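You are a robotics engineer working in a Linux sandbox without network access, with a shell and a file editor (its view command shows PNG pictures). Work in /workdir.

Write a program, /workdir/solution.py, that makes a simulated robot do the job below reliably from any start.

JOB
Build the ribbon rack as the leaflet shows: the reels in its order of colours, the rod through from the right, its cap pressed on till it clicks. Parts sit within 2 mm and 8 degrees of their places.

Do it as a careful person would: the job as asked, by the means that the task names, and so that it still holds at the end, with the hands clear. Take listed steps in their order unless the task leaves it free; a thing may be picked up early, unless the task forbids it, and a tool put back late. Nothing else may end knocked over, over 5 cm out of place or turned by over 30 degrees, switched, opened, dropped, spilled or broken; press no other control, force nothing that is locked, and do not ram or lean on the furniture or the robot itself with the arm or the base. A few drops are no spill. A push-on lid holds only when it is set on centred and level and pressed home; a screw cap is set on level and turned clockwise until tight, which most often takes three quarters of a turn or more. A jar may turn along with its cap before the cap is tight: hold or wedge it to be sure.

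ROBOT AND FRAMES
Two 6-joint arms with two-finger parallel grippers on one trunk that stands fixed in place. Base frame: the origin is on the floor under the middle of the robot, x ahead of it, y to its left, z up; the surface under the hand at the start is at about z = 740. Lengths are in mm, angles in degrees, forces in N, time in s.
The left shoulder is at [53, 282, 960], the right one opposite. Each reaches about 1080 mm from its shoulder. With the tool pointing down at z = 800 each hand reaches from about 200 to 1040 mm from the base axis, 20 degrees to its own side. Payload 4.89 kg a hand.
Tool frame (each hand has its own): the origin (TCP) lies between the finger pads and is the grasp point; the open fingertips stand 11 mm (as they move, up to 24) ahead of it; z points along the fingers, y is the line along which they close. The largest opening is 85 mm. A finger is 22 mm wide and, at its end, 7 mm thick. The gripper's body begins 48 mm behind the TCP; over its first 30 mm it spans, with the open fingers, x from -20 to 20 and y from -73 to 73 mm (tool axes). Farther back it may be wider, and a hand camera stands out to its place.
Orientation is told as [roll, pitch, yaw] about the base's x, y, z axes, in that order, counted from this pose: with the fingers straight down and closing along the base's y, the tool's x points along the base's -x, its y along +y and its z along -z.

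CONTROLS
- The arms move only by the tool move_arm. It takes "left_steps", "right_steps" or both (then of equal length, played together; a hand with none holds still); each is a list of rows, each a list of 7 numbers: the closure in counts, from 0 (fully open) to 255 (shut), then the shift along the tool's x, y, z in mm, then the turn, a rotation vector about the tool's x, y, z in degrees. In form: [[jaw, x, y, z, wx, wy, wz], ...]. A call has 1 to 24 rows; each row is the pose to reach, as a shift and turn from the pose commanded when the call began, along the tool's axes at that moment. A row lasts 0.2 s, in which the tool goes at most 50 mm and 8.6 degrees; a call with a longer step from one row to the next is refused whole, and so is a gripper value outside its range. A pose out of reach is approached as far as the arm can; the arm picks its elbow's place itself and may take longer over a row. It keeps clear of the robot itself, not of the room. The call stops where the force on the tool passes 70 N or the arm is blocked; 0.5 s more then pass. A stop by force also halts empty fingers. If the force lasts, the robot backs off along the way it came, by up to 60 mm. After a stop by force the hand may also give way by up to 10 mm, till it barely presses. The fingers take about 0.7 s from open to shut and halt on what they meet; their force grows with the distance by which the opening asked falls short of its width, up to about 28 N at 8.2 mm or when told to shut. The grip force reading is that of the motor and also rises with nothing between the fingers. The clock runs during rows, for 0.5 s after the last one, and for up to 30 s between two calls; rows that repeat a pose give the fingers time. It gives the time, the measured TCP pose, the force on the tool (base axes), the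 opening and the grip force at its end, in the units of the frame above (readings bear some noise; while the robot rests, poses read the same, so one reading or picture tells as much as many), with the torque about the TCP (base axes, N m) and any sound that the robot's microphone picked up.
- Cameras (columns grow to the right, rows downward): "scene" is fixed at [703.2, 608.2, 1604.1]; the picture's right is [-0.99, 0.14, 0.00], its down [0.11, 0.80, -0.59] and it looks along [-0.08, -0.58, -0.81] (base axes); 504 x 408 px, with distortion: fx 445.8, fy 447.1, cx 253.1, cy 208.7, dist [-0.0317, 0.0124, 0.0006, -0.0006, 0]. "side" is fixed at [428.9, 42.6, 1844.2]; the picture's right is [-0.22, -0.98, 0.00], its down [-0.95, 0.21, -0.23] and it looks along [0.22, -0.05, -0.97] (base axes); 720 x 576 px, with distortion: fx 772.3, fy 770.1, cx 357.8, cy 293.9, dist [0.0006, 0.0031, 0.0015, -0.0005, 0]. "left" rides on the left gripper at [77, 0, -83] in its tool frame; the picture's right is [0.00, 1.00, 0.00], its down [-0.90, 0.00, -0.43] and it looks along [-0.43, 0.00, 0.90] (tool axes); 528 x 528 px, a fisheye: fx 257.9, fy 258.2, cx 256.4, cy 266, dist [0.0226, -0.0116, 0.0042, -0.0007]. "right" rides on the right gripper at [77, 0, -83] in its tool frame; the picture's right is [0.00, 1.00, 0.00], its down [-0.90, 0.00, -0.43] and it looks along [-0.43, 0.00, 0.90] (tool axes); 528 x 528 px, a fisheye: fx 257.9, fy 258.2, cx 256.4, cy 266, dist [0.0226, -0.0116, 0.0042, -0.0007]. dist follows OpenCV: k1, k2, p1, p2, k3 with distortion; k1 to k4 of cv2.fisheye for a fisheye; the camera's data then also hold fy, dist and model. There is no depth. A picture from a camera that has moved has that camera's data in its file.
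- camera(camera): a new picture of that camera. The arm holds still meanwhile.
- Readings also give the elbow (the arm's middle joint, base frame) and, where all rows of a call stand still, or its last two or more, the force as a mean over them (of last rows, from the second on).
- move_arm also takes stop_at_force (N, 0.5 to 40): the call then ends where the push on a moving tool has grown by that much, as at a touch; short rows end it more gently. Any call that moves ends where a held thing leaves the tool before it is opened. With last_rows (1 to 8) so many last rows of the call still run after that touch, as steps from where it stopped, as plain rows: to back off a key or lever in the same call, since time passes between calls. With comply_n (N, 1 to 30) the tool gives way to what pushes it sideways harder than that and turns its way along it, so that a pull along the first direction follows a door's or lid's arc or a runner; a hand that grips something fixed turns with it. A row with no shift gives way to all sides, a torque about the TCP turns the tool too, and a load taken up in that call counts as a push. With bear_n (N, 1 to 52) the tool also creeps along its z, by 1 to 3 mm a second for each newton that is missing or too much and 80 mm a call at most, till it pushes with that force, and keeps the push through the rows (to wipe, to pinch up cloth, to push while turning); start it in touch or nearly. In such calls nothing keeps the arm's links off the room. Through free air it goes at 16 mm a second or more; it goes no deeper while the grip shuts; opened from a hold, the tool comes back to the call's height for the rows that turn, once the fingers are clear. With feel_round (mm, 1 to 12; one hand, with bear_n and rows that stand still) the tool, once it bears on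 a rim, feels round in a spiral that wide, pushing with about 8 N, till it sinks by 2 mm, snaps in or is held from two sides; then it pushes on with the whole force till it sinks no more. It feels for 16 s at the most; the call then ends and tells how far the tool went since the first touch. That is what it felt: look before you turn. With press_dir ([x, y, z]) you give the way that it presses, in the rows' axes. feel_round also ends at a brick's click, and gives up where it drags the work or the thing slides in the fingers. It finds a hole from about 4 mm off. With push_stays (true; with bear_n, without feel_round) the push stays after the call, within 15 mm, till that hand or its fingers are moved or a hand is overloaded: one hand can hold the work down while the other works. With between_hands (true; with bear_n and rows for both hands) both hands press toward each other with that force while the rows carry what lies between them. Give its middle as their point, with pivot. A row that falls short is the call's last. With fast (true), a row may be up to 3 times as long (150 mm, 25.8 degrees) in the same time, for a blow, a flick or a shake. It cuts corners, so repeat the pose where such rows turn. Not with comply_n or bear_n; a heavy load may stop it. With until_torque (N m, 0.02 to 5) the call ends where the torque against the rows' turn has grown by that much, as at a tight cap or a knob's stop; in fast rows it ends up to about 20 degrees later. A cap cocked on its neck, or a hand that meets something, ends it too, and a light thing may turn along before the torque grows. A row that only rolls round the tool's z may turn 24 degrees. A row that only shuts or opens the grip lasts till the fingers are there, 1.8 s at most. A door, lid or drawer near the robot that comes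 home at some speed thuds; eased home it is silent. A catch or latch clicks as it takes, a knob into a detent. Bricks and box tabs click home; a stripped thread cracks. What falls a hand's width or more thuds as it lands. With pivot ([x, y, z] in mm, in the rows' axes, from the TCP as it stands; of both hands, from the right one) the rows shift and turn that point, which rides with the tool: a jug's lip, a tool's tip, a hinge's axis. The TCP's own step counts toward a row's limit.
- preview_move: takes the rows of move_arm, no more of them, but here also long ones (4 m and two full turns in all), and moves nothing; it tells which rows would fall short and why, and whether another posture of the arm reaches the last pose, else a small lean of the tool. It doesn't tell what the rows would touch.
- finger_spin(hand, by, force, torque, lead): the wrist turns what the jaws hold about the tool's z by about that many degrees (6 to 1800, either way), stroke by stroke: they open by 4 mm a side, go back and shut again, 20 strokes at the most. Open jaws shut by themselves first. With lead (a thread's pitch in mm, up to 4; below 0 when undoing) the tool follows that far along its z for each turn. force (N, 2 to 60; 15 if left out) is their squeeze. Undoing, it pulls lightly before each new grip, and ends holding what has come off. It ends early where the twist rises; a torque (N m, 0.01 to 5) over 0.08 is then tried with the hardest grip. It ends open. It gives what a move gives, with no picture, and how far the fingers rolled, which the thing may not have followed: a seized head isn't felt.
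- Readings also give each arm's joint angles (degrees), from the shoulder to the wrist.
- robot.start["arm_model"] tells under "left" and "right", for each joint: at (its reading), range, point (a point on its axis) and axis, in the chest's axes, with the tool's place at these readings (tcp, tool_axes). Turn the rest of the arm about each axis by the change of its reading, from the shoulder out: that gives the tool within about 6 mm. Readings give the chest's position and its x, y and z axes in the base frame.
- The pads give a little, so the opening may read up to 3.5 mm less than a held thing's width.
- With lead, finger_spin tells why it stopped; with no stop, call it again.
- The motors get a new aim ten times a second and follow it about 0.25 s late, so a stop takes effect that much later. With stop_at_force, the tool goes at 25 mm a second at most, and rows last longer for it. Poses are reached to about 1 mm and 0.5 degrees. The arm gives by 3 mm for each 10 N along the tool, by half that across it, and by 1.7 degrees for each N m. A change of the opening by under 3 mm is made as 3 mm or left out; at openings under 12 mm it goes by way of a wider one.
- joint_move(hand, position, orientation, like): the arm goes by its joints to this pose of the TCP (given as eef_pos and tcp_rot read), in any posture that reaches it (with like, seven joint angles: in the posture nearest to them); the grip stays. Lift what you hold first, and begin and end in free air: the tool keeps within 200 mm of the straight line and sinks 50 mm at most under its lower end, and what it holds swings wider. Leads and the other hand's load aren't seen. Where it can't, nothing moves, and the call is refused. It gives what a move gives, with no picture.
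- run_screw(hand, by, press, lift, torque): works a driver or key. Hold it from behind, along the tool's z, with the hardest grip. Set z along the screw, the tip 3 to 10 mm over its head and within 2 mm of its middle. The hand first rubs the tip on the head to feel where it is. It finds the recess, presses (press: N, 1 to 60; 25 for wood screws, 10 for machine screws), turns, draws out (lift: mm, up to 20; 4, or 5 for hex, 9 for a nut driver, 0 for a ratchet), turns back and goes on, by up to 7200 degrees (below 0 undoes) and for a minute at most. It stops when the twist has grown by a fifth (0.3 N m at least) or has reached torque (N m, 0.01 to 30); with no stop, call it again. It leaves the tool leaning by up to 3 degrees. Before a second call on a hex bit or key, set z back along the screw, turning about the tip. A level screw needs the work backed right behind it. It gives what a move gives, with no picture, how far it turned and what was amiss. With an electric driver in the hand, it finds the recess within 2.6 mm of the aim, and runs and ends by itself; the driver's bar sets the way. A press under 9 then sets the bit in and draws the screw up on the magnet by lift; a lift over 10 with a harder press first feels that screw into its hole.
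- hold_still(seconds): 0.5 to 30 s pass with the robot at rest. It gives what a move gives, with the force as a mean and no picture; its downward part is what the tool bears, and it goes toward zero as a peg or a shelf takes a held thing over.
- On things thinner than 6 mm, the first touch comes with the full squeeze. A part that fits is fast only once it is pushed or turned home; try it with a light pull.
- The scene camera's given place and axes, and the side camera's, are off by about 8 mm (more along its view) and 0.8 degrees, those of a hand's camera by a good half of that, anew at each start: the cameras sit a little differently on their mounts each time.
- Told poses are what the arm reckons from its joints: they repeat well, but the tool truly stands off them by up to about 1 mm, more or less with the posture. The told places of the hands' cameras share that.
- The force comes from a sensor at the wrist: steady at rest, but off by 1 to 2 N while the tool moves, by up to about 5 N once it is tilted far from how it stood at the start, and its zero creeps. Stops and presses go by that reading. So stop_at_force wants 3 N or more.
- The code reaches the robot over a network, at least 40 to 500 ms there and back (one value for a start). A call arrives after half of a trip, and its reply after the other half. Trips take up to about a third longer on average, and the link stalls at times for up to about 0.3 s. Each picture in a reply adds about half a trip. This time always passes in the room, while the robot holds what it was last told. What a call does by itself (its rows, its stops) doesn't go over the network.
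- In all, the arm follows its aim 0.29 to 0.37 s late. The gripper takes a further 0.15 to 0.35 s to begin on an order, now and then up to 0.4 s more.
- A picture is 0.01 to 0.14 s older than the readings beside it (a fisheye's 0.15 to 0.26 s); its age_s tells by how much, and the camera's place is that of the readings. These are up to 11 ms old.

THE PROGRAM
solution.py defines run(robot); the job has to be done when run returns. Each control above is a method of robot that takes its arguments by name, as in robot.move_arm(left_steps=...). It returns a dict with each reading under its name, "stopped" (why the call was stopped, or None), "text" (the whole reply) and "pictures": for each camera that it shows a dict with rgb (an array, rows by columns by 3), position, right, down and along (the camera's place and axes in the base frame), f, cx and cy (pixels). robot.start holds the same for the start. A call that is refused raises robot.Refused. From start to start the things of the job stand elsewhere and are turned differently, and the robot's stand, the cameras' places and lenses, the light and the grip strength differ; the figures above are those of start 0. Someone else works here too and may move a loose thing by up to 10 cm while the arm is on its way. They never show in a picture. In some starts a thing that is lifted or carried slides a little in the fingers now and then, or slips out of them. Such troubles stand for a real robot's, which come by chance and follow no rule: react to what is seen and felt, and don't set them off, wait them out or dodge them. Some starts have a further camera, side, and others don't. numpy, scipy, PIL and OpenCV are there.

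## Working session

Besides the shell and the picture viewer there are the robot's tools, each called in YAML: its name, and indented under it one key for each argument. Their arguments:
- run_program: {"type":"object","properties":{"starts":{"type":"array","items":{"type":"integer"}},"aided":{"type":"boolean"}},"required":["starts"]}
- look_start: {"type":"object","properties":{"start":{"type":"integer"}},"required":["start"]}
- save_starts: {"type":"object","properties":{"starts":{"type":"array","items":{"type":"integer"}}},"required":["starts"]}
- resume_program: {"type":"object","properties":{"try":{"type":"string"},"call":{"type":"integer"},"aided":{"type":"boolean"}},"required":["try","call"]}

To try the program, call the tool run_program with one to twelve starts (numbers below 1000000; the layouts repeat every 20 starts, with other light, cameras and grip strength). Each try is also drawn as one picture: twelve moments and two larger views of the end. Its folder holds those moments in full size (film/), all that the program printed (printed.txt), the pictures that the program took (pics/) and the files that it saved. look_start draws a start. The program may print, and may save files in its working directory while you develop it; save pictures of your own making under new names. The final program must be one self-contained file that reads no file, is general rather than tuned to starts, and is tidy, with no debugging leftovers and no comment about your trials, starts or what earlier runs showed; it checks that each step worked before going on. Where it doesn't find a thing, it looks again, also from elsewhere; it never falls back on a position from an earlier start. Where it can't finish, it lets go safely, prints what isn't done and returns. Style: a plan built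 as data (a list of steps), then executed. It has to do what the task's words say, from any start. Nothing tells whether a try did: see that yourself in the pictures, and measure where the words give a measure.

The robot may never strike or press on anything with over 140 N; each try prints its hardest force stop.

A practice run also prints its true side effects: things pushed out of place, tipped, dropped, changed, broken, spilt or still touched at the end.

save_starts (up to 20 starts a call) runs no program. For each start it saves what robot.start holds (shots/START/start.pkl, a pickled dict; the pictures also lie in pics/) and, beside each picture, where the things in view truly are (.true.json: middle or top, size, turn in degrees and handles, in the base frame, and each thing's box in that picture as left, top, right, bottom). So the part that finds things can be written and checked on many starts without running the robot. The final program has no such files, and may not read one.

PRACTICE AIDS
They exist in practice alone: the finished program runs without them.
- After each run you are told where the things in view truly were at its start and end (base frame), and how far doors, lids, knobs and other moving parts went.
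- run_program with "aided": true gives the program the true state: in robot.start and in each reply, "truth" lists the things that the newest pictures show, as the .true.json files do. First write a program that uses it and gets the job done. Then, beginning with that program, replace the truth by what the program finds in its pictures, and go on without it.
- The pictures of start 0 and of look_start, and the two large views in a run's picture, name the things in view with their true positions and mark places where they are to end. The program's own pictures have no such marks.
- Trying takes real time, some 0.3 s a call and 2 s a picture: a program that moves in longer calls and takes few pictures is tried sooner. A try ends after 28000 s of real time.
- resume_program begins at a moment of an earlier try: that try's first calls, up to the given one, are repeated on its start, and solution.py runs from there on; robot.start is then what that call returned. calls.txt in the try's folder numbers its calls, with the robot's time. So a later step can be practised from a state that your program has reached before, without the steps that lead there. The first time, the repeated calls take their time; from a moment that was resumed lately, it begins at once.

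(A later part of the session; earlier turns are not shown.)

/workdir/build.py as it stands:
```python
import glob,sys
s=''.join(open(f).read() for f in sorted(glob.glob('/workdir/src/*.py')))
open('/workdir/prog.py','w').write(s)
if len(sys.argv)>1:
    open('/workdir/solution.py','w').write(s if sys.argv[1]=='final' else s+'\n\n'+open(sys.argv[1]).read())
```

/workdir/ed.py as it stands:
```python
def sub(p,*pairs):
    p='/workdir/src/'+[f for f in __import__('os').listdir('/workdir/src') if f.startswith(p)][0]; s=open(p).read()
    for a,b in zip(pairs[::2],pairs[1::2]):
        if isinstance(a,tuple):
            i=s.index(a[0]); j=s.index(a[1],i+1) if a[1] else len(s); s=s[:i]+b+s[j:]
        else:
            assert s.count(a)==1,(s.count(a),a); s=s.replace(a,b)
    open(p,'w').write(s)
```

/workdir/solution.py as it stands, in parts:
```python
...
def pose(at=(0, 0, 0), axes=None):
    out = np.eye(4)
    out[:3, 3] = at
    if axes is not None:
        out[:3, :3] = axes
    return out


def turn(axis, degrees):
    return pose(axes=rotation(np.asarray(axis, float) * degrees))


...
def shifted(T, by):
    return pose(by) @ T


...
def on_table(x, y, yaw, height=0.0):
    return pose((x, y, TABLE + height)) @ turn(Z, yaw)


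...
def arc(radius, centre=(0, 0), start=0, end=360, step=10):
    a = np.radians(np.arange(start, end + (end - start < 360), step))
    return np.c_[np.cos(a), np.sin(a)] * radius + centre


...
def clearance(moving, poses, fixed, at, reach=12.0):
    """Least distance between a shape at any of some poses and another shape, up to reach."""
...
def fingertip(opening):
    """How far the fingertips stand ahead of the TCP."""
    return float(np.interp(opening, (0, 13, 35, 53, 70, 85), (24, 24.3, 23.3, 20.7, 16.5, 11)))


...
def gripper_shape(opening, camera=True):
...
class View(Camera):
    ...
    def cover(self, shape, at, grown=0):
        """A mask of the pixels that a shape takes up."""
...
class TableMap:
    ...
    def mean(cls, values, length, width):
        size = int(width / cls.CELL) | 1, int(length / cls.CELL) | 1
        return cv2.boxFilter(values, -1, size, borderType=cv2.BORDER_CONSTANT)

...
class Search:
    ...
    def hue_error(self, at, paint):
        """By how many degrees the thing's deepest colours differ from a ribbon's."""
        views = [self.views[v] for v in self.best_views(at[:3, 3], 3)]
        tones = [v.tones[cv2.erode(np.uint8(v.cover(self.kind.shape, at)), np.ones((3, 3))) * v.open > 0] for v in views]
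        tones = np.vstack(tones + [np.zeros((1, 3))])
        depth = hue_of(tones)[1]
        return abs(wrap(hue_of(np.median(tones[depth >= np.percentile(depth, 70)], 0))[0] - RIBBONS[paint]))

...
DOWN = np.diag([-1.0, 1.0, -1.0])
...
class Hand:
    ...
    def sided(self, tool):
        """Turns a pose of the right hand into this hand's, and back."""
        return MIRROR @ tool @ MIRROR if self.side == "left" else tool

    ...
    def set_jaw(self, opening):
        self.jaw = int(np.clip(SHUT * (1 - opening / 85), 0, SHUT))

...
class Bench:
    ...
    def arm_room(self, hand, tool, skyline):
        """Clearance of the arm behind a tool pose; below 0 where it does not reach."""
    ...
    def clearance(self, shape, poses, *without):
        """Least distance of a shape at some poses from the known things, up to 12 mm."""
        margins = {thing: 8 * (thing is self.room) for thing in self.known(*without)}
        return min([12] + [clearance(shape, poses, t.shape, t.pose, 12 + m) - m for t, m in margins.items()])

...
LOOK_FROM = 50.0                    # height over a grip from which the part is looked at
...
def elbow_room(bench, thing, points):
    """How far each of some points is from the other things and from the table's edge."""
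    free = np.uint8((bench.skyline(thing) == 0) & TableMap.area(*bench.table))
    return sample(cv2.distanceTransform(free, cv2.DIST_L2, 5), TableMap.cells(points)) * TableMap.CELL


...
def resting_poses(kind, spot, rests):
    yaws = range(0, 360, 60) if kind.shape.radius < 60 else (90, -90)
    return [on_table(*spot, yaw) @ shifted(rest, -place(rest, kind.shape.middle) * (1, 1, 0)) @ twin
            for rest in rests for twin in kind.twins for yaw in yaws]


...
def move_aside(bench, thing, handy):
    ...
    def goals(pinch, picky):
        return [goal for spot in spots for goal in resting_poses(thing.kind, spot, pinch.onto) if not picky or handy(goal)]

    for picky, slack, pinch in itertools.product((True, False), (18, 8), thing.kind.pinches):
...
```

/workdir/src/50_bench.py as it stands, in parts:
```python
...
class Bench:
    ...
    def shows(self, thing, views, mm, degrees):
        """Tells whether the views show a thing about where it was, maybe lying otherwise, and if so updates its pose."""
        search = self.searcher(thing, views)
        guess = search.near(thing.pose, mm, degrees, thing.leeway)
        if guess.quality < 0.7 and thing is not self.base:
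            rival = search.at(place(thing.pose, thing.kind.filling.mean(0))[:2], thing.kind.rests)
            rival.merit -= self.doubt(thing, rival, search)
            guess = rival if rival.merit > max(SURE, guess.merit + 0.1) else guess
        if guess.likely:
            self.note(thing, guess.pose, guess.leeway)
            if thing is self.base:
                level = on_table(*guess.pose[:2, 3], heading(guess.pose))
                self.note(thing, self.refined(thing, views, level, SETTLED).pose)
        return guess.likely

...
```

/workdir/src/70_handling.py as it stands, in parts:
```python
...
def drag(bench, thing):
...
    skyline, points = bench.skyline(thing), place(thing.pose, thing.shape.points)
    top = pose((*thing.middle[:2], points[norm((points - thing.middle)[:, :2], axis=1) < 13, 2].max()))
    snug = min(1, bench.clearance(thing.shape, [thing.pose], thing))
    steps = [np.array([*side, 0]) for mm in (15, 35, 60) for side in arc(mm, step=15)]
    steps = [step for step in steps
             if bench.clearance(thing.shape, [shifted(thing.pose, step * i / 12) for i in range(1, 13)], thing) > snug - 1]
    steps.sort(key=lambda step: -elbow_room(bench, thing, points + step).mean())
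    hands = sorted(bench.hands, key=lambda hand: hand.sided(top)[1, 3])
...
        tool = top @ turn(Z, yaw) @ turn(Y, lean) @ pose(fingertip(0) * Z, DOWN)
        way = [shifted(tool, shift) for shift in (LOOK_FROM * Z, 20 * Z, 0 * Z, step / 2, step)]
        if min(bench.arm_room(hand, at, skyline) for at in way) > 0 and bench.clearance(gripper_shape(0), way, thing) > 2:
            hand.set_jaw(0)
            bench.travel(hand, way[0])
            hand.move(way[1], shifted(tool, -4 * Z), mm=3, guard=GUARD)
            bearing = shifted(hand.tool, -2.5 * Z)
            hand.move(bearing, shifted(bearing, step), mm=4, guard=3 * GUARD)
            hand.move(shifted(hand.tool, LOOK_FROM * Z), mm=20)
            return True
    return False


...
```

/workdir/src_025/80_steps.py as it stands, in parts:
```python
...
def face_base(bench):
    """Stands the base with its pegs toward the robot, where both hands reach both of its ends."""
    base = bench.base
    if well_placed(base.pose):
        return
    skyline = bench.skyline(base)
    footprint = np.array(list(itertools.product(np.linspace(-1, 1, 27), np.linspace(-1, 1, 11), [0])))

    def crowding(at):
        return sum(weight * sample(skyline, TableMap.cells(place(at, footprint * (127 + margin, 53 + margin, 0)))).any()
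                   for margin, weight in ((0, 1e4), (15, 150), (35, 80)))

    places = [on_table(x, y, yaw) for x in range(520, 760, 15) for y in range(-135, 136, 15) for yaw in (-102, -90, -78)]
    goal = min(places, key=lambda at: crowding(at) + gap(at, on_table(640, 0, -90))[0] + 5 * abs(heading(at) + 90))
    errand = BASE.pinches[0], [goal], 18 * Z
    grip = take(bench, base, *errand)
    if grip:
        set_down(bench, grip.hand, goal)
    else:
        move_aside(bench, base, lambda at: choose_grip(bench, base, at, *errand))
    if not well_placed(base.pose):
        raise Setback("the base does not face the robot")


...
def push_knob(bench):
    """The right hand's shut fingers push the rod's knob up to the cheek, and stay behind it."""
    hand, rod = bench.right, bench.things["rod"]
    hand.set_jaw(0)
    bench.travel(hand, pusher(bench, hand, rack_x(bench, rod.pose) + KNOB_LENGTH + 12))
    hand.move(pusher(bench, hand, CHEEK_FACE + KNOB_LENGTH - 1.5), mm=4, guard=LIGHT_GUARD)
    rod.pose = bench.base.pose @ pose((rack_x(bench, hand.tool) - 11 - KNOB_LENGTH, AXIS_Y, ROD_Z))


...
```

```bash
cd /workdir && export OMP_NUM_THREADS=1 OPENBLAS_NUM_THREADS=1 && (python3 t_grip.py 40 41 42 43 44 45 46 47 48 49 > o1 2>&1 & python3 t_grip.py 50 51 52 53 54 55 56 57 58 59 > o2 2>&1; wait); cat o1 o2 | sed 's/\(lef\|rig\|div\):[lr] c[01]\.[0-9] t[0-9]\/[0-9] s0 | //g' | cut -c1-330
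```

```text
40 | rig:l c2.1 t4/4 s0 | div:l c2.0 t4/4 s0 | red:r c6.0 t49/41 s0(3s) | ora:r c6.4 t49/41 s0(3s) | yel:r c5.5 t49/41 s0(2s) | gre:r c6.3 t53/38 s0(3s) | blu:r c5.4 t49/41 s0(3s) | pur:r c5.9 t49/41 s0(3s) | pin:r c5.8 t49/41 s0(2s) | rod:r c1.9 t0/0 s88 | cap:l c6.6 t49/41 s0(3s) | rul:r c2.4 t0/5 s5(4s) 33
41 | red:r c6.1 t49/41 s0(3s) | ora:r c5.9 t49/41 s0(3s) | yel:r c5.6 t49/41 s0 | gre:r c6.3 t53/38 s0(3s) | blu:r c5.3 t49/41 s0 | pur:r c5.8 t49/41 s0(3s) | pin:r c5.7 t49/41 s0(2s) | rod:r c1.8 t0/0 s88 | cap:l c6.1 t49/41 s0(2s) | rul:l c2.5 t0/5 s5(4s) 30
42 | red:r c6.1 t49/41 s0(3s) | ora:r c5.8 t49/41 s0(3s) | yel:r c5.5 t49/41 s0(2s) | gre:r c6.3 t53/38 s0(3s) | blu:r c5.4 t49/41 s0(2s) | pur:r c5.7 t49/41 s0(3s) | pin:r c5.7 t49/41 s0(2s) | rod:r c1.5 t0/0 s88 | cap:l c6.4 t49/41 s0 | rul:l c2.5 t0/5 s5(4s) 29
43 | bas:r c0.5 t0/0 s0 | -> [565.  15.] -90 | red:r c6.2 t49/41 s0(2s) | ora:r c5.9 t49/41 s0(3s) | yel:r c5.7 t49/41 s0 | gre:r c6.4 t64/26 s0(3s) | blu:r c5.4 t49/41 s0(2s) | pur:r c5.5 t49/41 s0(3s) | pin:r c5.7 t49/41 s0(2s) | rod:r c1.6 t0/0 s88 | cap:l c6.9 t49/41 s0 | rul:l c2.4 t0/5 s5(3s) 27
44 | rig:l c2.9 t11/11 s0 | div:l c2.0 t8/8 s0 | div:l c2.3 t8/8 s0 | div:l c2.7 t8/8 s0 | red:r c5.7 t49/41 s0(2s) | ora:r c5.5 t49/41 s0(3s) | yel:r c5.6 t49/41 s0 | gre:r c6.2 t53/38 s0(3s) | blu:r c5.4 t49/41 s0 | pur:r c5.7 t49/41 s0(3s) | pin:r c5.8 t49/41 s0(2s) | rod:r c1.5 t0/0 s88 | cap:l c6.3 t49/41 s0 | rul:r c2.7 t0
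45 | red:r c6.5 t49/41 s0(2s) | ora:r c6.2 t49/41 s0(3s) | yel:r c6.0 t49/41 s0(2s) | gre:r c6.6 t52/38 s0(3s) | blu:r c5.5 t49/41 s0 | pur:r c6.6 t60/30 s0(2s) | pin:r c5.7 t49/41 s0(2s) | rod:r c2.7 t8/7 s88 | cap:l c6.6 t49/41 s0 | rul:l c2.5 t0/5 s5(4s) 28
46 | rig:l c2.3 t8/7 s0 | div:l c2.1 t8/7 s0 | red:r c5.9 t49/41 s0(3s) | ora:r c5.7 t49/41 s0(3s) | yel:r c5.5 t49/41 s0 | gre:r c6.1 t53/38 s0(3s) | blu:r c5.4 t49/41 s0 | pur:r c6.0 t49/41 s0(3s) | pin:r c5.8 t49/41 s0(2s) | rod:r c1.8 t0/0 s88 | cap:l c6.9 t49/41 s0(3s) | rul:l c2.5 t0/5 s5(3s) 32
47 | red:r c6.0 t49/41 s0(2s) | ora:r c5.8 t49/41 s0(3s) | yel:r c5.6 t49/41 s0 | gre:r c6.6 t52/38 s0(3s) | blu:r c5.4 t49/41 s0 | pur:r c6.0 t49/41 s0(3s) | pin:r c5.7 t49/41 s0(2s) | rod:r c2.0 t4/4 s88 | cap:l c6.3 t49/41 s0(3s) | rul:l c2.4 t0/5 s5(4s) 29
48 | bas:l c0.9 t0/0 s0 | -> [730.  45.] -90 | red:r c6.2 t49/41 s0(3s) | ora:r c6.0 t49/41 s0(3s) | yel:r c5.9 t49/41 s0(2s) | gre:r c6.3 t53/38 s0(3s) | blu:r c5.5 t49/41 s0 | pur:r c6.5 t53/38 s0(3s) | pin:r c5.8 t49/41 s0(2s) | rod:r c2.7 t4/4 s88 | cap:l c5.7 t49/41 s0(4s) | rul:r c3.0 t0/5 s5(4s) 32
49 | rig:l c3.8 t22/23 s0 | div:l c2.0 t7/8 s0 | div:l c2.4 t7/8 s0 | div:l c2.8 t7/8 s0 | div:l c3.2 t15/15 s0 | red:r c5.6 t49/41 s0 | ora:r c6.2 t49/41 s0(3s) | yel:r c5.5 t49/41 s0 | gre:r c6.3 t53/38 s0(3s) | blu:r c5.4 t49/41 s0(3s) | pur:r c6.1 t49/41 s0(4s) | pin:r c5.8 t49/41 s0(2s) | rod:r c2.4 t0/0 s88(2s) | cap:l c7.
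50 | red:r c6.0 t49/41 s0(3s) | ora:r c5.8 t49/41 s0(3s) | yel:r c5.6 t49/41 s0 | gre:r c6.3 t53/38 s0(3s) | blu:r c5.3 t49/41 s0 | pur:r c6.1 t49/41 s0(3s) | pin:r c5.9 t49/41 s0(3s) | rod:r c1.7 t0/0 s88 | cap:l c6.6 t49/41 s0(2s) | rul:l c2.3 t0/5 s5(4s) 30
51 | bas:r c0.4 t0/0 s0 | -> [640. -60.] -78 | rig:l c2.2 t4/4 s0 | div:l c2.0 t4/4 s0 | div:l c2.1 t4/4 s0 | red:r c5.8 t49/41 s0(3s) | ora:r c5.4 t49/41 s0(2s) | yel:r c5.5 t49/41 s0(2s) | gre:r c6.1 t52/38 s0(3s) | blu:r c5.4 t49/41 s0 | pur:r c5.7 t49/41 s0(3s) | pin:r c5.8 t49/41 s0(2s) | rod:r c1.4 t0/0 s88 | cap:l c7.3 t4
52 | bas:r c1.1 t0/0 s0 | -> [745.   0.] -102 | red:r c6.1 t49/41 s0(3s) | ora:r c6.0 t49/41 s0(3s) | yel:r c5.5 t49/41 s0 | gre:r c6.3 t53/38 s0(3s) | blu:r c5.4 t49/41 s0 | pur:r c6.5 t52/38 s0(3s) | pin:r c5.7 t45/45 s0(2s) | rod:r c2.4 t4/4 s88 | cap:l c6.8 t49/41 s0 | rul:l c2.5 t0/5 s5(4s) 29
53 | bas:l c0.3 t0/0 s0 | -> [670.  30.] -78 | red:r c6.4 t49/41 s0(3s) | ora:r c6.0 t49/41 s0(3s) | yel:r c5.9 t49/41 s0(2s) | gre:r c6.3 t52/38 s0(3s) | blu:r c5.4 t49/41 s0 | pur:r c5.8 t49/41 s0(3s) | pin:r c5.8 t49/41 s0(2s) | rod:r c1.7 t0/0 s88 | cap:l c6.8 t49/41 s0 | rul:r c2.8 t0/5 s5(4s) 31
54 | bas:r c0.5 t0/0 s0 | -> [685. -45.] -90 | rig:l c2.1 t4/4 s0 | div:l c2.0 t4/4 s0 | red:r c5.8 t49/41 s0(2s) | ora:r c5.5 t49/41 s0(3s) | yel:r c5.5 t49/41 s0 | gre:r c6.5 t64/26 s0(3s) | blu:r c5.4 t49/41 s0(2s) | pur:r c5.7 t49/41 s0(3s) | pin:r c5.7 t49/41 s0(2s) | rod:r c1.7 t0/0 s88 | cap:l c8.4 t49/41 s0 | rul:r c2.4 
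55 | rig:l c2.3 t4/4 s0 | div:l c2.1 t4/4 s0 | div:l c2.3 t4/4 s0 | red:r c5.6 t49/41 s0(2s) | ora:r c5.6 t49/41 s0(2s) | yel:r c5.5 t49/41 s0 | gre:r c8.2 t56/34 s0(3s) | blu:r c5.4 t49/41 s0(2s) | pur:r c5.5 t49/41 s0(2s) | pin:r c5.7 t49/41 s0(2s) | rod:r c1.5 t0/0 s88 | cap:l c7.0 t49/41 s0(3s) | rul:l c3.0 t0/5 s5(4s) 29
56 | red:r c6.2 t49/41 s0(2s) | ora:r c5.8 t49/41 s0(3s) | yel:r c5.7 t49/41 s0 | gre:r c6.3 t52/38 s0(2s) | blu:r c5.4 t49/41 s0 | pur:r c6.2 t49/41 s0(4s) | pin:r c5.7 t49/41 s0(2s) | rod:r c1.7 t0/0 s88 | cap:l c6.9 t49/41 s0(4s) | rul:l c2.5 t0/5 s5(3s) 31
57 | rig:r c2.9 t15/15 s0 | div:l c2.3 t8/8 s0 | div:r c2.3 t7/7 s0 | div:l c2.8 t8/8 s0 | div:r c2.8 t7/7 s0 | red:r c5.6 t49/41 s0(2s) | ora:r c5.6 t49/41 s0(3s) | yel:r c5.6 t49/41 s0(2s) | gre:r c6.3 t52/38 s0(3s) | blu:r c5.4 t49/41 s0 | pur:r c5.7 t49/41 s0(3s) | pin:r c5.8 t49/41 s0(2s) | rod:r c1.5 t0/0 s88 | cap:l c6.8 
58 | red:r c5.9 t49/41 s0(2s) | ora:r c5.6 t49/41 s0(3s) | yel:r c5.6 t49/41 s0 | gre:r c6.2 t53/38 s0(3s) | blu:r c5.4 t49/41 s0 | pur:r c5.7 t49/41 s0(3s) | pin:r c5.8 t49/41 s0(2s) | rod:r c1.5 t0/0 s88 | cap:l c6.9 t49/41 s0 | rul:l c2.7 t0/5 s5(4s) 28
59 | rig:l c2.4 t8/7 s0 | div:l c2.0 t4/4 s0 | div:l c2.3 t8/7 s0 | red:r c5.7 t49/41 s0(2s) | ora:r c5.5 t49/41 s0(2s) | yel:r c5.5 t49/41 s0 | gre:r c6.1 t53/38 s0(3s) | blu:r c5.4 t49/41 s0 | pur:r c5.6 t49/41 s0(3s) | pin:r c5.8 t49/41 s0(2s) | rod:r c1.5 t0/0 s88 | cap:l c7.0 t49/41 s0 | rul:r c2.3 t0/5 s5(4s) 29
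```

```bash
cd /workdir && python3 build.py tail_dev.py && cat > cfg.json <<'EOF'
{"126":{"resume":{"try":"025_start126","call":384},"until":"cap"},
 "124":{"resume":{"try":"025_start124","call":643},"until":"cap"},
 "120":{"resume":{"try":"025_start120","call":127},"until":"divider 3"},
 "127":{"resume":{"try":"025_start127","call":201},"until":"divider 5"}}
EOF
```

```text
(no output)
```

resume_program:
  try: "025_start120"
  call: 127
  aided: true

```text
start 120: the program ran to its end; ended at 505 s after 37 calls; force stops 0; side effects: none; picture: runs/026_start120/film.png
truly, at the start (base frame, mm): rack base middle [714.0, -28.0, 758.0], turned -94.0 degrees; end cheek middle [757.0, 316.0, 784.0], turned -77.0 degrees; divider middle [658.0, 340.0, 778.0], turned -77.0 degrees; divider middle [669.0, 295.0, 778.0], turned -77.0 degrees; divider middle [690.0, 206.0, 778.0], turned -77.0 degrees; divider middle [746.0, 361.0, 778.0], turned -77.0 degrees; divider middle [767.0, 271.0, 778.0], turned -77.0 degrees; divider middle [778.0, 226.0, 778.0], turned -77.0 degrees; end cheek middle [680.0, 250.0, 784.0], turned -77.0 degrees; ribbon reel middle [622.0, -296.0, 751.0], turned 94.0 degrees; ribbon reel middle [822.0, -187.0, 751.0], turned 90.0 degrees; ribbon reel middle [708.0, -308.0, 751.0], turned 156.0 degrees; ribbon reel middle [722.0, -221.0, 751.0], turned -170.0 degrees; ribbon reel middle [883.0, -482.0, 751.0], turned -123.0 degrees; ribbon reel middle [916.0, -274.0, 751.0], turned 147.0 degrees; ribbon reel middle [683.0, -431.0, 751.0], turned 67.0 degrees
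truly, at the end (base frame, mm): rack base middle [723.0, -26.0, 758.0], turned -97.0 degrees; end cheek middle [722.0, -140.0, 787.0], turned 83.0 degrees; divider middle [659.0, 340.0, 778.0], turned -77.0 degrees; divider middle [669.0, 295.0, 778.0], turned -77.0 degrees; divider middle [747.0, 51.0, 781.0], turned -97.0 degrees; divider middle [746.0, 361.0, 778.0], turned -77.0 degrees; divider middle [738.0, -12.0, 781.0], turned -97.0 degrees; divider middle [742.0, 19.0, 781.0], turned -97.0 degrees; end cheek middle [751.0, 84.0, 787.0], turned -97.0 degrees; ribbon reel middle [622.0, -296.0, 751.0], turned 94.0 degrees; ribbon reel middle [822.0, -187.0, 751.0], turned 90.0 degrees; ribbon reel middle [708.0, -308.0, 751.0], turned 156.0 degrees; ribbon reel middle [722.0, -221.0, 751.0], turned -170.0 degrees; ribbon reel middle [883.0, -482.0, 751.0], turned -123.0 degrees; ribbon reel middle [916.0, -274.0, 751.0], turned 147.0 degrees; ribbon reel middle [683.0, -431.0, 751.0], turned 67.0 degrees
the rack is built
```

resume_program:
  try: "025_start127"
  call: 201
  aided: true

```text
start 127: the program ran to its end; ended at 859 s after 60 calls; force stops 0; side effects: none; picture: runs/027_start127/film.png
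truly, at the start (base frame, mm): rack base middle [717.0, -1.0, 758.0], turned -93.0 degrees; end cheek middle [686.0, 369.0, 784.0], turned -64.0 degrees; divider middle [585.0, 371.0, 778.0], turned -64.0 degrees; divider middle [606.0, 330.0, 778.0], turned -64.0 degrees; divider middle [646.0, 247.0, 778.0], turned -64.0 degrees; divider middle [666.0, 410.0, 778.0], turned -64.0 degrees; divider middle [707.0, 328.0, 778.0], turned -64.0 degrees; divider middle [727.0, 286.0, 778.0], turned -64.0 degrees; end cheek middle [626.0, 288.0, 784.0], turned -64.0 degrees; ribbon reel middle [726.0, -283.0, 751.0], turned 90.0 degrees; ribbon reel middle [822.0, -211.0, 751.0], turned 147.0 degrees; ribbon reel middle [514.0, -316.0, 751.0], turned 14.0 degrees; ribbon reel middle [715.0, -177.0, 751.0], turned 92.0 degrees; ribbon reel middle [676.0, -442.0, 751.0], turned -37.0 degrees; ribbon reel middle [894.0, -365.0, 751.0], turned -102.0 degrees; ribbon reel middle [605.0, -257.0, 751.0], turned -14.0 degrees
truly, at the end (base frame, mm): rack base middle [717.0, -3.0, 758.0], turned -93.0 degrees; end cheek middle [723.0, -117.0, 787.0], turned -93.0 degrees; divider middle [727.0, -51.0, 781.0], turned -94.0 degrees; divider middle [728.0, -19.0, 781.0], turned -94.0 degrees; divider middle [735.0, 75.0, 781.0], turned -93.0 degrees; divider middle [666.0, 410.0, 778.0], turned -64.0 degrees; divider middle [731.0, 12.0, 781.0], turned -94.0 degrees; divider middle [732.0, 43.0, 781.0], turned -93.0 degrees; end cheek middle [736.0, 109.0, 787.0], turned -93.0 degrees; ribbon reel middle [726.0, -283.0, 751.0], turned 90.0 degrees; ribbon reel middle [822.0, -211.0, 751.0], turned 147.0 degrees; ribbon reel middle [514.0, -316.0, 751.0], turned 14.0 degrees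; ribbon reel middle [715.0, -177.0, 751.0], turned 92.0 degrees; ribbon reel middle [676.0, -442.0, 751.0], turned -37.0 degrees; ribbon reel middle [894.0, -365.0, 751.0], turned -102.0 degrees; ribbon reel middle [605.0, -257.0, 751.0], turned -14.0 degrees
divider 5: no grip brings the divider 5 to its seat
the rack is built
```

resume_program:
  try: "025_start126"
  call: 384
  aided: true

```text
start 126: the program ran to its end; ended at 1126 s after 55 calls; force stops 0; side effects: none; picture: runs/028_start126/film.png
truly, at the start (base frame, mm): rack base middle [735.0, -16.0, 758.0], turned -90.0 degrees; end cheek middle [797.0, 306.0, 784.0], turned -106.0 degrees; divider middle [723.0, 375.0, 778.0], turned -106.0 degrees; divider middle [711.0, 330.0, 778.0], turned -106.0 degrees; divider middle [686.0, 242.0, 778.0], turned -106.0 degrees; divider middle [810.0, 351.0, 778.0], turned -106.0 degrees; divider middle [785.0, 262.0, 778.0], turned -106.0 degrees; divider middle [773.0, 218.0, 778.0], turned -106.0 degrees; end cheek middle [698.0, 286.0, 784.0], turned -106.0 degrees; ribbon reel middle [591.0, -202.0, 751.0], turned 115.0 degrees; ribbon reel middle [879.0, -250.0, 751.0], turned 88.0 degrees; ribbon reel middle [613.0, -461.0, 751.0], turned -17.0 degrees; ribbon reel middle [759.0, -237.0, 751.0], turned 106.0 degrees; ribbon reel middle [760.0, -464.0, 751.0], turned -105.0 degrees; ribbon reel middle [889.0, -382.0, 751.0], turned -156.0 degrees; ribbon reel middle [588.0, -314.0, 751.0], turned 72.0 degrees
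truly, at the end (base frame, mm): rack base middle [736.0, -16.0, 758.0], turned -90.0 degrees; end cheek middle [749.0, -129.0, 787.0], turned -90.0 degrees; divider middle [749.0, -96.0, 781.0], turned -90.0 degrees; divider middle [749.0, -33.0, 781.0], turned -90.0 degrees; divider middle [749.0, 31.0, 781.0], turned 90.0 degrees; divider middle [749.0, -64.0, 781.0], turned -90.0 degrees; divider middle [748.0, 0.0, 781.0], turned -90.0 degrees; divider middle [749.0, 63.0, 781.0], turned -90.0 degrees; end cheek middle [749.0, 96.0, 787.0], turned -90.0 degrees; ribbon reel middle [749.0, 79.0, 790.0], turned 0.0 degrees; ribbon reel middle [749.0, 48.0, 790.0], turned 0.0 degrees; ribbon reel middle [749.0, 14.0, 790.0], turned 0.0 degrees; ribbon reel middle [749.0, -15.0, 789.0], turned 0.0 degrees; ribbon reel middle [749.0, -47.0, 789.0], turned -179.0 degrees; ribbon reel middle [748.0, -79.0, 789.0], turned 180.0 degrees; ribbon reel middle [748.0, -110.0, 790.0], turned 180.0 degrees
the rack is built
```

```bash
cd /workdir && ls runs | tail -4 && cat cfg.json && for r in 026 027 028; do echo == $r; cat runs/${r}_*/log.txt | grep -v "in_rack\|None\|sight base" | cut -c1-140 | head -26; done
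```

```text
025_start128
026_start120
027_start127
028_start126
{"126":{"resume":{"try":"025_start126","call":384},"until":"cap"},
 "124":{"resume":{"try":"025_start124","call":643},"until":"cap"},
 "120":{"resume":{"try":"025_start120","call":127},"until":"divider 3"},
 "127":{"resume":{"try":"025_start127","call":201},"until":"divider 5"}}
== 026
[127 0s] STEP divider 2 cpu 1
[129 390s]   search divider 2 1 views rests 1.22[724.  28. 754.] 1.13[743.  20. 748.] 0.61[727.  18. 798.]
[131 399s]   search divider 2 2 views rests 1.03[724.  23. 768.] 0.94[743.  18. 748.] 0.63[726.  31. 803.]
[131 399s]   search divider 2 2 views free 0.94[743.  18. 748.] -2.88[722.  27. 733.] -6.78[ 689. -119.  721.]
[134 417s]   search divider 2 3 views rests 1.34[741.  23. 766.] 0.89[743.  20. 748.] 0.55[734.  24. 809.]
[134 417s]   search divider 2 3 views free 0.89[743.  20. 748.] -0.91[703. -42. 751.] -1.89[704.  -8. 739.]
[134 417s]   find divider 2 True err[0.8 0.1 0.4]
[134 417s]   grip divider 2 w48+18 left c1.9 t14/8 s0
[137 442s]   sight divider 2 m1.34 q0.86 n76 moved[-0.1 -0.   0.1] 0.3deg cpu0.2 err[0.7 0.1 0.5]
[139 446s]   sight divider 2 m1.35 q0.85 n63 moved[-0.4  0.2  0.9] 0.9deg cpu0.2 err[0.3 0.3 1.4]
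[140 450s]   fingers left 0 -> 48.0
[142 452s]   held divider 2 m1.34 q0.94 n66 moved[ 0.  -0.  -0.4] 0.7deg cpu0.1 err[0.  0.8 0.8] w 48.0
[145 461s]   fingers left 54 -> 53.6
[147 463s] STEP divider 3 cpu 28
[147 463s]   grip divider 3 w48+18 left c1.3 t4/4 s0
[149 468s]   sight divider 3 m1.54 q0.90 n63 moved[ 0.1 -0.2  1.4] 0.2deg cpu0.2 err[1.1 0.7 0.4]
[151 473s]   sight divider 3 m1.50 q0.91 n63 moved[-0.2 -0.   0.5] 0.3deg cpu0.2 err[0.8 0.7 0.9]
[152 476s]   fingers left 0 -> 48.0
[154 480s]   held divider 3 m1.34 q0.92 n65 moved[ 0.1 -0.  -0.1] 0.7deg cpu0.2 err[ 0.8 -0.4  0.8] w 48.0
[156 483s]   held divider 3 m1.39 q0.94 n67 moved[-0.  0.  0.] 0.1deg cpu0.2 err[0.9 0.4 0.8] w 48.0
[159 492s]   fingers left 54 -> 53.6
[164 505s] PRINT the rack is built
[164 505s] END cpu 31 rss 178
== 027
[201 0s] STEP divider 5 cpu 1
[204 584s]   search divider 5 1 views rests 1.73[ 833. -110.  743.] 1.72[ 833. -110.  743.] 1.16[726. -53. 748.]
[204 584s]   find divider 5 True err[  2.4  -0.6 -10.5]
[206 622s]   ! stopped in row 15 (right hand): the force on the tool changed by as much as [] ('right', array([812.4, -83.8, 785.7]), array(
[210 631s]   search divider 5 1 views rests 1.99[ 831. -110.  748.] 1.98[ 831. -110.  748.] 1.65[ 831. -109.  742.]
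[212 639s]   search divider 5 2 views rests 2.00[ 830. -111.  754.] 1.73[ 831. -109.  745.] 1.60[ 831. -109.  743.]
[212 639s]   find divider 5 True err[-0.4  0.  -0.1]
[219 691s]   search divider 5 1 views rests 2.19[ 826. -113.  747.] 2.19[ 826. -113.  743.] 2.19[ 826. -113.  743.]
[219 691s]   find divider 5 True err[-0.1  0.1 -2. ]
[221 731s]   ! stopped in row 20 (right hand): the force on the tool changed by as much as [] ('right', array([808.7, -84.4, 772.1]), array(
[225 740s]   search divider 5 1 views rests 2.25[ 827. -146.  746.] 2.13[ 827. -147.  743.] 2.13[ 827. -147.  743.]
[227 747s]   search divider 5 2 views rests 2.24[ 827. -146.  746.] 2.19[ 827. -146.  743.] 2.18[ 827. -146.  743.]
[227 747s]   find divider 5 True err[-0.1 -0.1 -1.9]
[227 747s]   grip divider 5 w66+18 right c1.1 t4/4 s0
[229 782s]   sight divider 5 m1.74 q0.59 n57 moved[ 0.1 -0.   0.3] 0.6deg cpu0.2 err[-0.  -0.1 -1.6]
[231 786s]   sight divider 5 m1.50 q0.44 n43 moved[-0.   0.1  0.4] 0.0deg cpu0.2 err[-0.1 -0.  -1.2]
[232 790s]   fingers right 0 -> 66.0
[235 797s]   held divider 5 m2.17 q0.95 n79 moved[-0.3 -0.8  1.7] 5.4deg cpu0.2 err[-0.1  0.   0.1] w 66.0
[237 802s]   fingers right 72 -> 71.9
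[239 804s]   sight divider 5 m2.15 q0.82 n79 moved[-0.4  0.4  0.2] 0.1deg cpu0.1 err[-0.4  0.4  0.7]
[239 804s] PRINT divider 5: no grip brings the divider 5 to its seat
[241 809s] STEP divider 5 cpu 265
[241 809s]   grip divider 5 w48+18 right c9.5 t45/45 s0
[243 815s]   sight divider 5 m2.26 q0.97 n89 moved[-0.4 -0.2  0.2] 0.3deg cpu0.1 err[-0.8  0.3  0.9]
[245 819s]   sight divider 5 m2.21 q0.98 n90 moved[ 0.1 -0.   0.1] 0.1deg cpu0.2 err[-0.7  0.2  0.9]
[246 822s]   fingers right 0 -> 48.0
== 028
[384 0s] STEP cap cpu 1
[386 982s]   search cap 1 views rests 1.74[668. 203. 751.] 0.86[749. 105. 790.] 0.78[764.  91. 779.]
[386 982s]   find cap True 
[386 982s]   grip cap w22+18 left c1.9 t0/0 s0
[388 1016s]   sight cap m1.87 q0.83 n30 moved[-0.1 -0.3  0.1] 2.3deg cpu0.1 
[390 1020s]   sight cap m1.81 q0.82 n27 moved[0.  0.4 0.2] 0.7deg cpu0.1 
[391 1023s]   fingers left 0 -> 21.8
[393 1026s]   held cap m1.56 q0.75 n15 moved[0.1 0.3 0.6] 0.0deg cpu0.1  w 21.8
[395 1030s]   fingers left 28 -> 28.5
[397 1032s]   sight cap m1.93 q0.83 n30 moved[ 0.1 -0.8  0.1] 0.9deg cpu0.1 
[397 1032s]   grip cap w22+18 left c1.6 t4/4 s0
[399 1039s]   sight cap m1.94 q0.80 n48 moved[ 0.7 -0.1 -0. ] 0.7deg cpu0.1 
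[401 1043s]   sight cap m1.68 q0.62 n35 moved[ 0.2  0.4 -0.1] 2.4deg cpu0.1 
[402 1045s]   fingers left 0 -> 21.8
[407 1059s]   held cap m1.34 q0.62 n26 moved[-0.5 -0.  -0.3] 1.1deg cpu0.1  w 21.8
[410 1066s]   fingers left 28 -> 28.1
[418 1086s]   ! stopped in row 7 (left hand): the force on the tool changed by as much as w [] ('left', array([748.9, 136.8, 802.2]), array(
[419 1088s]   !  [] ('left', array([748.5, 138.9, 802.3]), array([ 0.8, -0.4,  0.6])) ('right', array([ 748.6, -164.6,  802.3]), array([ 0.9
[420 1089s]   !  [] ('left', array([748.3, 138. , 802.4]), array([ 1. , -0.6,  0.6])) ('right', array([ 748.2, -163.8,  802.2]), array([0.8,
[421 1090s]   !  [] ('left', array([748.3, 138. , 802.4]), array([ 0.8, -0.6,  0.4])) ('right', array([ 748.5, -163.2,  802.1]), array([ 0.8
[422 1091s]   !  [] ('left', array([748.8, 137.2, 802.2]), array([ 0.3, -0.1,  0.8])) ('right', array([ 748.8, -162.8,  802.3]), array([ 0.4
[423 1092s]   !  [] ('left', array([748.6, 137.1, 802.2]), array([0.5, 2.3, 0.4])) ('right', array([ 748.3, -162.8,  802.2]), array([ 0.3, -
[424 1093s]   !  [] ('left', array([748.9, 137. , 802.2]), array([0.4, 5.2, 0.6])) ('right', array([ 748.3, -162.7,  802.3]), array([ 0.4, -
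[425 1094s]   !  [] ('left', array([749. , 137. , 802.2]), array([0.3, 5.2, 1.3])) ('right', array([ 748.3, -162.7,  802.3]), array([ 0.4, -
[426 1095s]   !  [] ('left', array([749.1, 136.9, 802.2]), array([0.1, 7.6, 1. ])) ('right', array([ 748.7, -162.5,  802.5]), array([ 0.3, -
[427 1096s]   !  ['heard: snap'] ('left', array([748.9, 136.1, 802.6]), array([0.2, 9. , 1.9])) ('right', array([ 748.6, -162. ,  802.6]), a
```

```bash
cd /workdir && cat build.py && python3 build.py final && awk 'length>120{print FILENAME": "FNR": "length}' src/*.py; python3 -m pyflakes solution.py 2>&1 | head; grep -n "open(\|pickle\|json\|truth" solution.py; sed -n 425,460p src/30_vision.py
```

```text
import glob,sys
s=''.join(open(f).read() for f in sorted(glob.glob('/workdir/src/*.py')))
open('/workdir/prog.py','w').write(s)
if len(sys.argv)>1:
    open('/workdir/solution.py','w').write(s if sys.argv[1]=='final' else s+'\n\n'+open(sys.argv[1]).read())
src/30_vision.py: 336: 121
src/50_bench.py: 164: 121
src/70_handling.py: 133: 121
src/70_handling.py: 139: 123
src/70_handling.py: 145: 122
src/70_handling.py: 162: 123
src/80_steps.py: 91: 121
python3.13: No module named pyflakes
607:    def open(self):
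            hand.mount, hand.offset = nudged(pose(), own[:6]), own[6:]
        return on_table(*(base.pose[:2, 3] + values[:2]), heading(base.pose) + values[2])

    def misfit(values):
        points = place(adopt(values), corners)
        errors = [(camera.project(points) - pixels).ravel() / np.sqrt(len(corners) / 8) for camera, pixels in sightings]
        return np.concatenate(errors + [0.4 * values / leeway])

    result = least_squares(misfit, np.zeros(len(leeway)), loss="soft_l1", f_scale=0.4)
    return adopt(result.x)


def find_table(views):
    """Middle of the table top, and middle of the leaflet's foot."""
    blue = TableMap.of(views, [2 * v.likeness("table") - 1 for v in views], 0)
    paper = TableMap.of(views, [2 * v.likeness("paper") - 1 for v in views], 0)
    middle, = TableMap.peaks(TableMap.mean(blue, 800, 1200), 1, 0)
    strip = TableMap.mean(paper - blue, 20, 420)
    rise = np.roll(strip, -5, 0) - np.roll(strip, 5, 0)
    foot, = TableMap.peaks(rise * TableMap.area(middle[0], middle[0] + 330, middle[1] - 300, middle[1] + 300), 1, 0)
    return middle, foot
```

```bash
cd /workdir && python3 - <<'EOF'
from ed import sub
sub('30','''        tones = [v.tones[cv2.erode(np.uint8(v.cover(self.kind.shape, at)), np.ones((3, 3))) * v.open > 0] for v in views]
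        tones = np.vstack(tones + [np.zeros((1, 3))])
''','''        masks = [cv2.erode(np.uint8(v.cover(self.kind.shape, at)), np.ones((3, 3))) * v.open > 0 for v in views]
        tones = np.vstack([v.tones[mask] for v, mask in zip(views, masks)] + [np.zeros((1, 3))])
''')
sub('50','''"""Tells whether the views show a thing about where it was, maybe lying otherwise, and if so updates its pose."""''',
'''"""Tells whether the views show a thing about where it was, in whatever way, and if so updates its pose."""''')
sub('70',('''    snug = min(1, bench.clearance(thing.shape, [thing.pose], thing))
    steps = [np''','''            hand.set_jaw(0)'''),'''
    def room(step):
        return bench.clearance(thing.shape, [shifted(thing.pose, step * i / 12) for i in range(1, 13)], thing)

    snug = min(1, room(0 * X))
    steps = [np.array([*side, 0]) for mm in (15, 35, 60) for side in arc(mm, step=15)]
    steps = sorted((step for step in steps if room(step) > snug - 1),
                   key=lambda step: -elbow_room(bench, thing, points + step).mean())
    hands = sorted(bench.hands, key=lambda hand: hand.sided(top)[1, 3])
    for step, lean, hand, yaw in itertools.product(steps[:6], (0, 15, 30), hands, range(0, 360, 30)):
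        tool = top @ turn(Z, yaw) @ turn(Y, lean) @ pose(fingertip(0) * Z, DOWN)
        way = [shifted(tool, shift) for shift in (LOOK_FROM * Z, 20 * Z, 0 * Z, step / 2, step)]
        reached = min(bench.arm_room(hand, at, skyline) for at in way) > 0
        if reached and bench.clearance(gripper_shape(0), way, thing) > 2:
''',
'''        return [goal for spot in spots for goal in resting_poses(thing.kind, spot, pinch.onto) if not picky or handy(goal)]
''','''        poses = [goal for spot in spots for goal in resting_poses(thing.kind, spot, pinch.onto)]
        return [goal for goal in poses if not picky or handy(goal)]
''')
sub('80','''    places = [on_table(x, y, yaw) for x in range(520, 760, 15) for y in range(-135, 136, 15) for yaw in (-102, -90, -78)]
''','''    places = itertools.starmap(on_table, itertools.product(range(520, 760, 15), range(-135, 136, 15), (-102, -90, -78)))
''')
EOF
tail -c 200 src/80_steps.py | cat -A | tail -3; printf '\n\n' >> src/80_steps.py; python3 build.py final;  awk 'length>120{print FILENAME": "FNR": "length}' src/*.py; python3 -m py_compile solution.py && grep -n -B4 "The plan, in" solution.py; export OMP_NUM_THREADS=1; python3 t_grip.py 43 | cut -c1-120; python3 t_land.py 5 12 | tail -5
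```

```text
                slide(bench, part)$
        else:$
            raise Setback(f"the {astray[0].name} does not stay in its place")$
src/70_handling.py: 133: 121
2095-            raise Setback(f"the {astray[0].name} does not stay in its place")
2096-
2097-
2098-# --------------------------------------------------------------------------
2099:# The plan, in the leaflet's order
43 | bas:r c0.5 t0/0 s0 | -> [565.  15.] -90 | lef:l c0.8 t0/0 s0 | rig:l c1.4 t0/0 s0 | div:l c1.1 t0/0 s0 | div:l c1.1
done
```

```bash
cd /workdir && sed -n 133p src/70_handling.py && python3 - <<'EOF'
from ed import sub
sub('70','''"""Bears on a thing with shut fingers and draws it by a free way toward more room. Tells whether a hand got at it."""''',
'''"""Bears on a thing with shut fingers and draws it by a free way toward more room. Tells whether it could."""''')
EOF
python3 build.py final
```

```text
    """Bears on a thing with shut fingers and draws it by a free way toward more room. Tells whether a hand got at it."""
```

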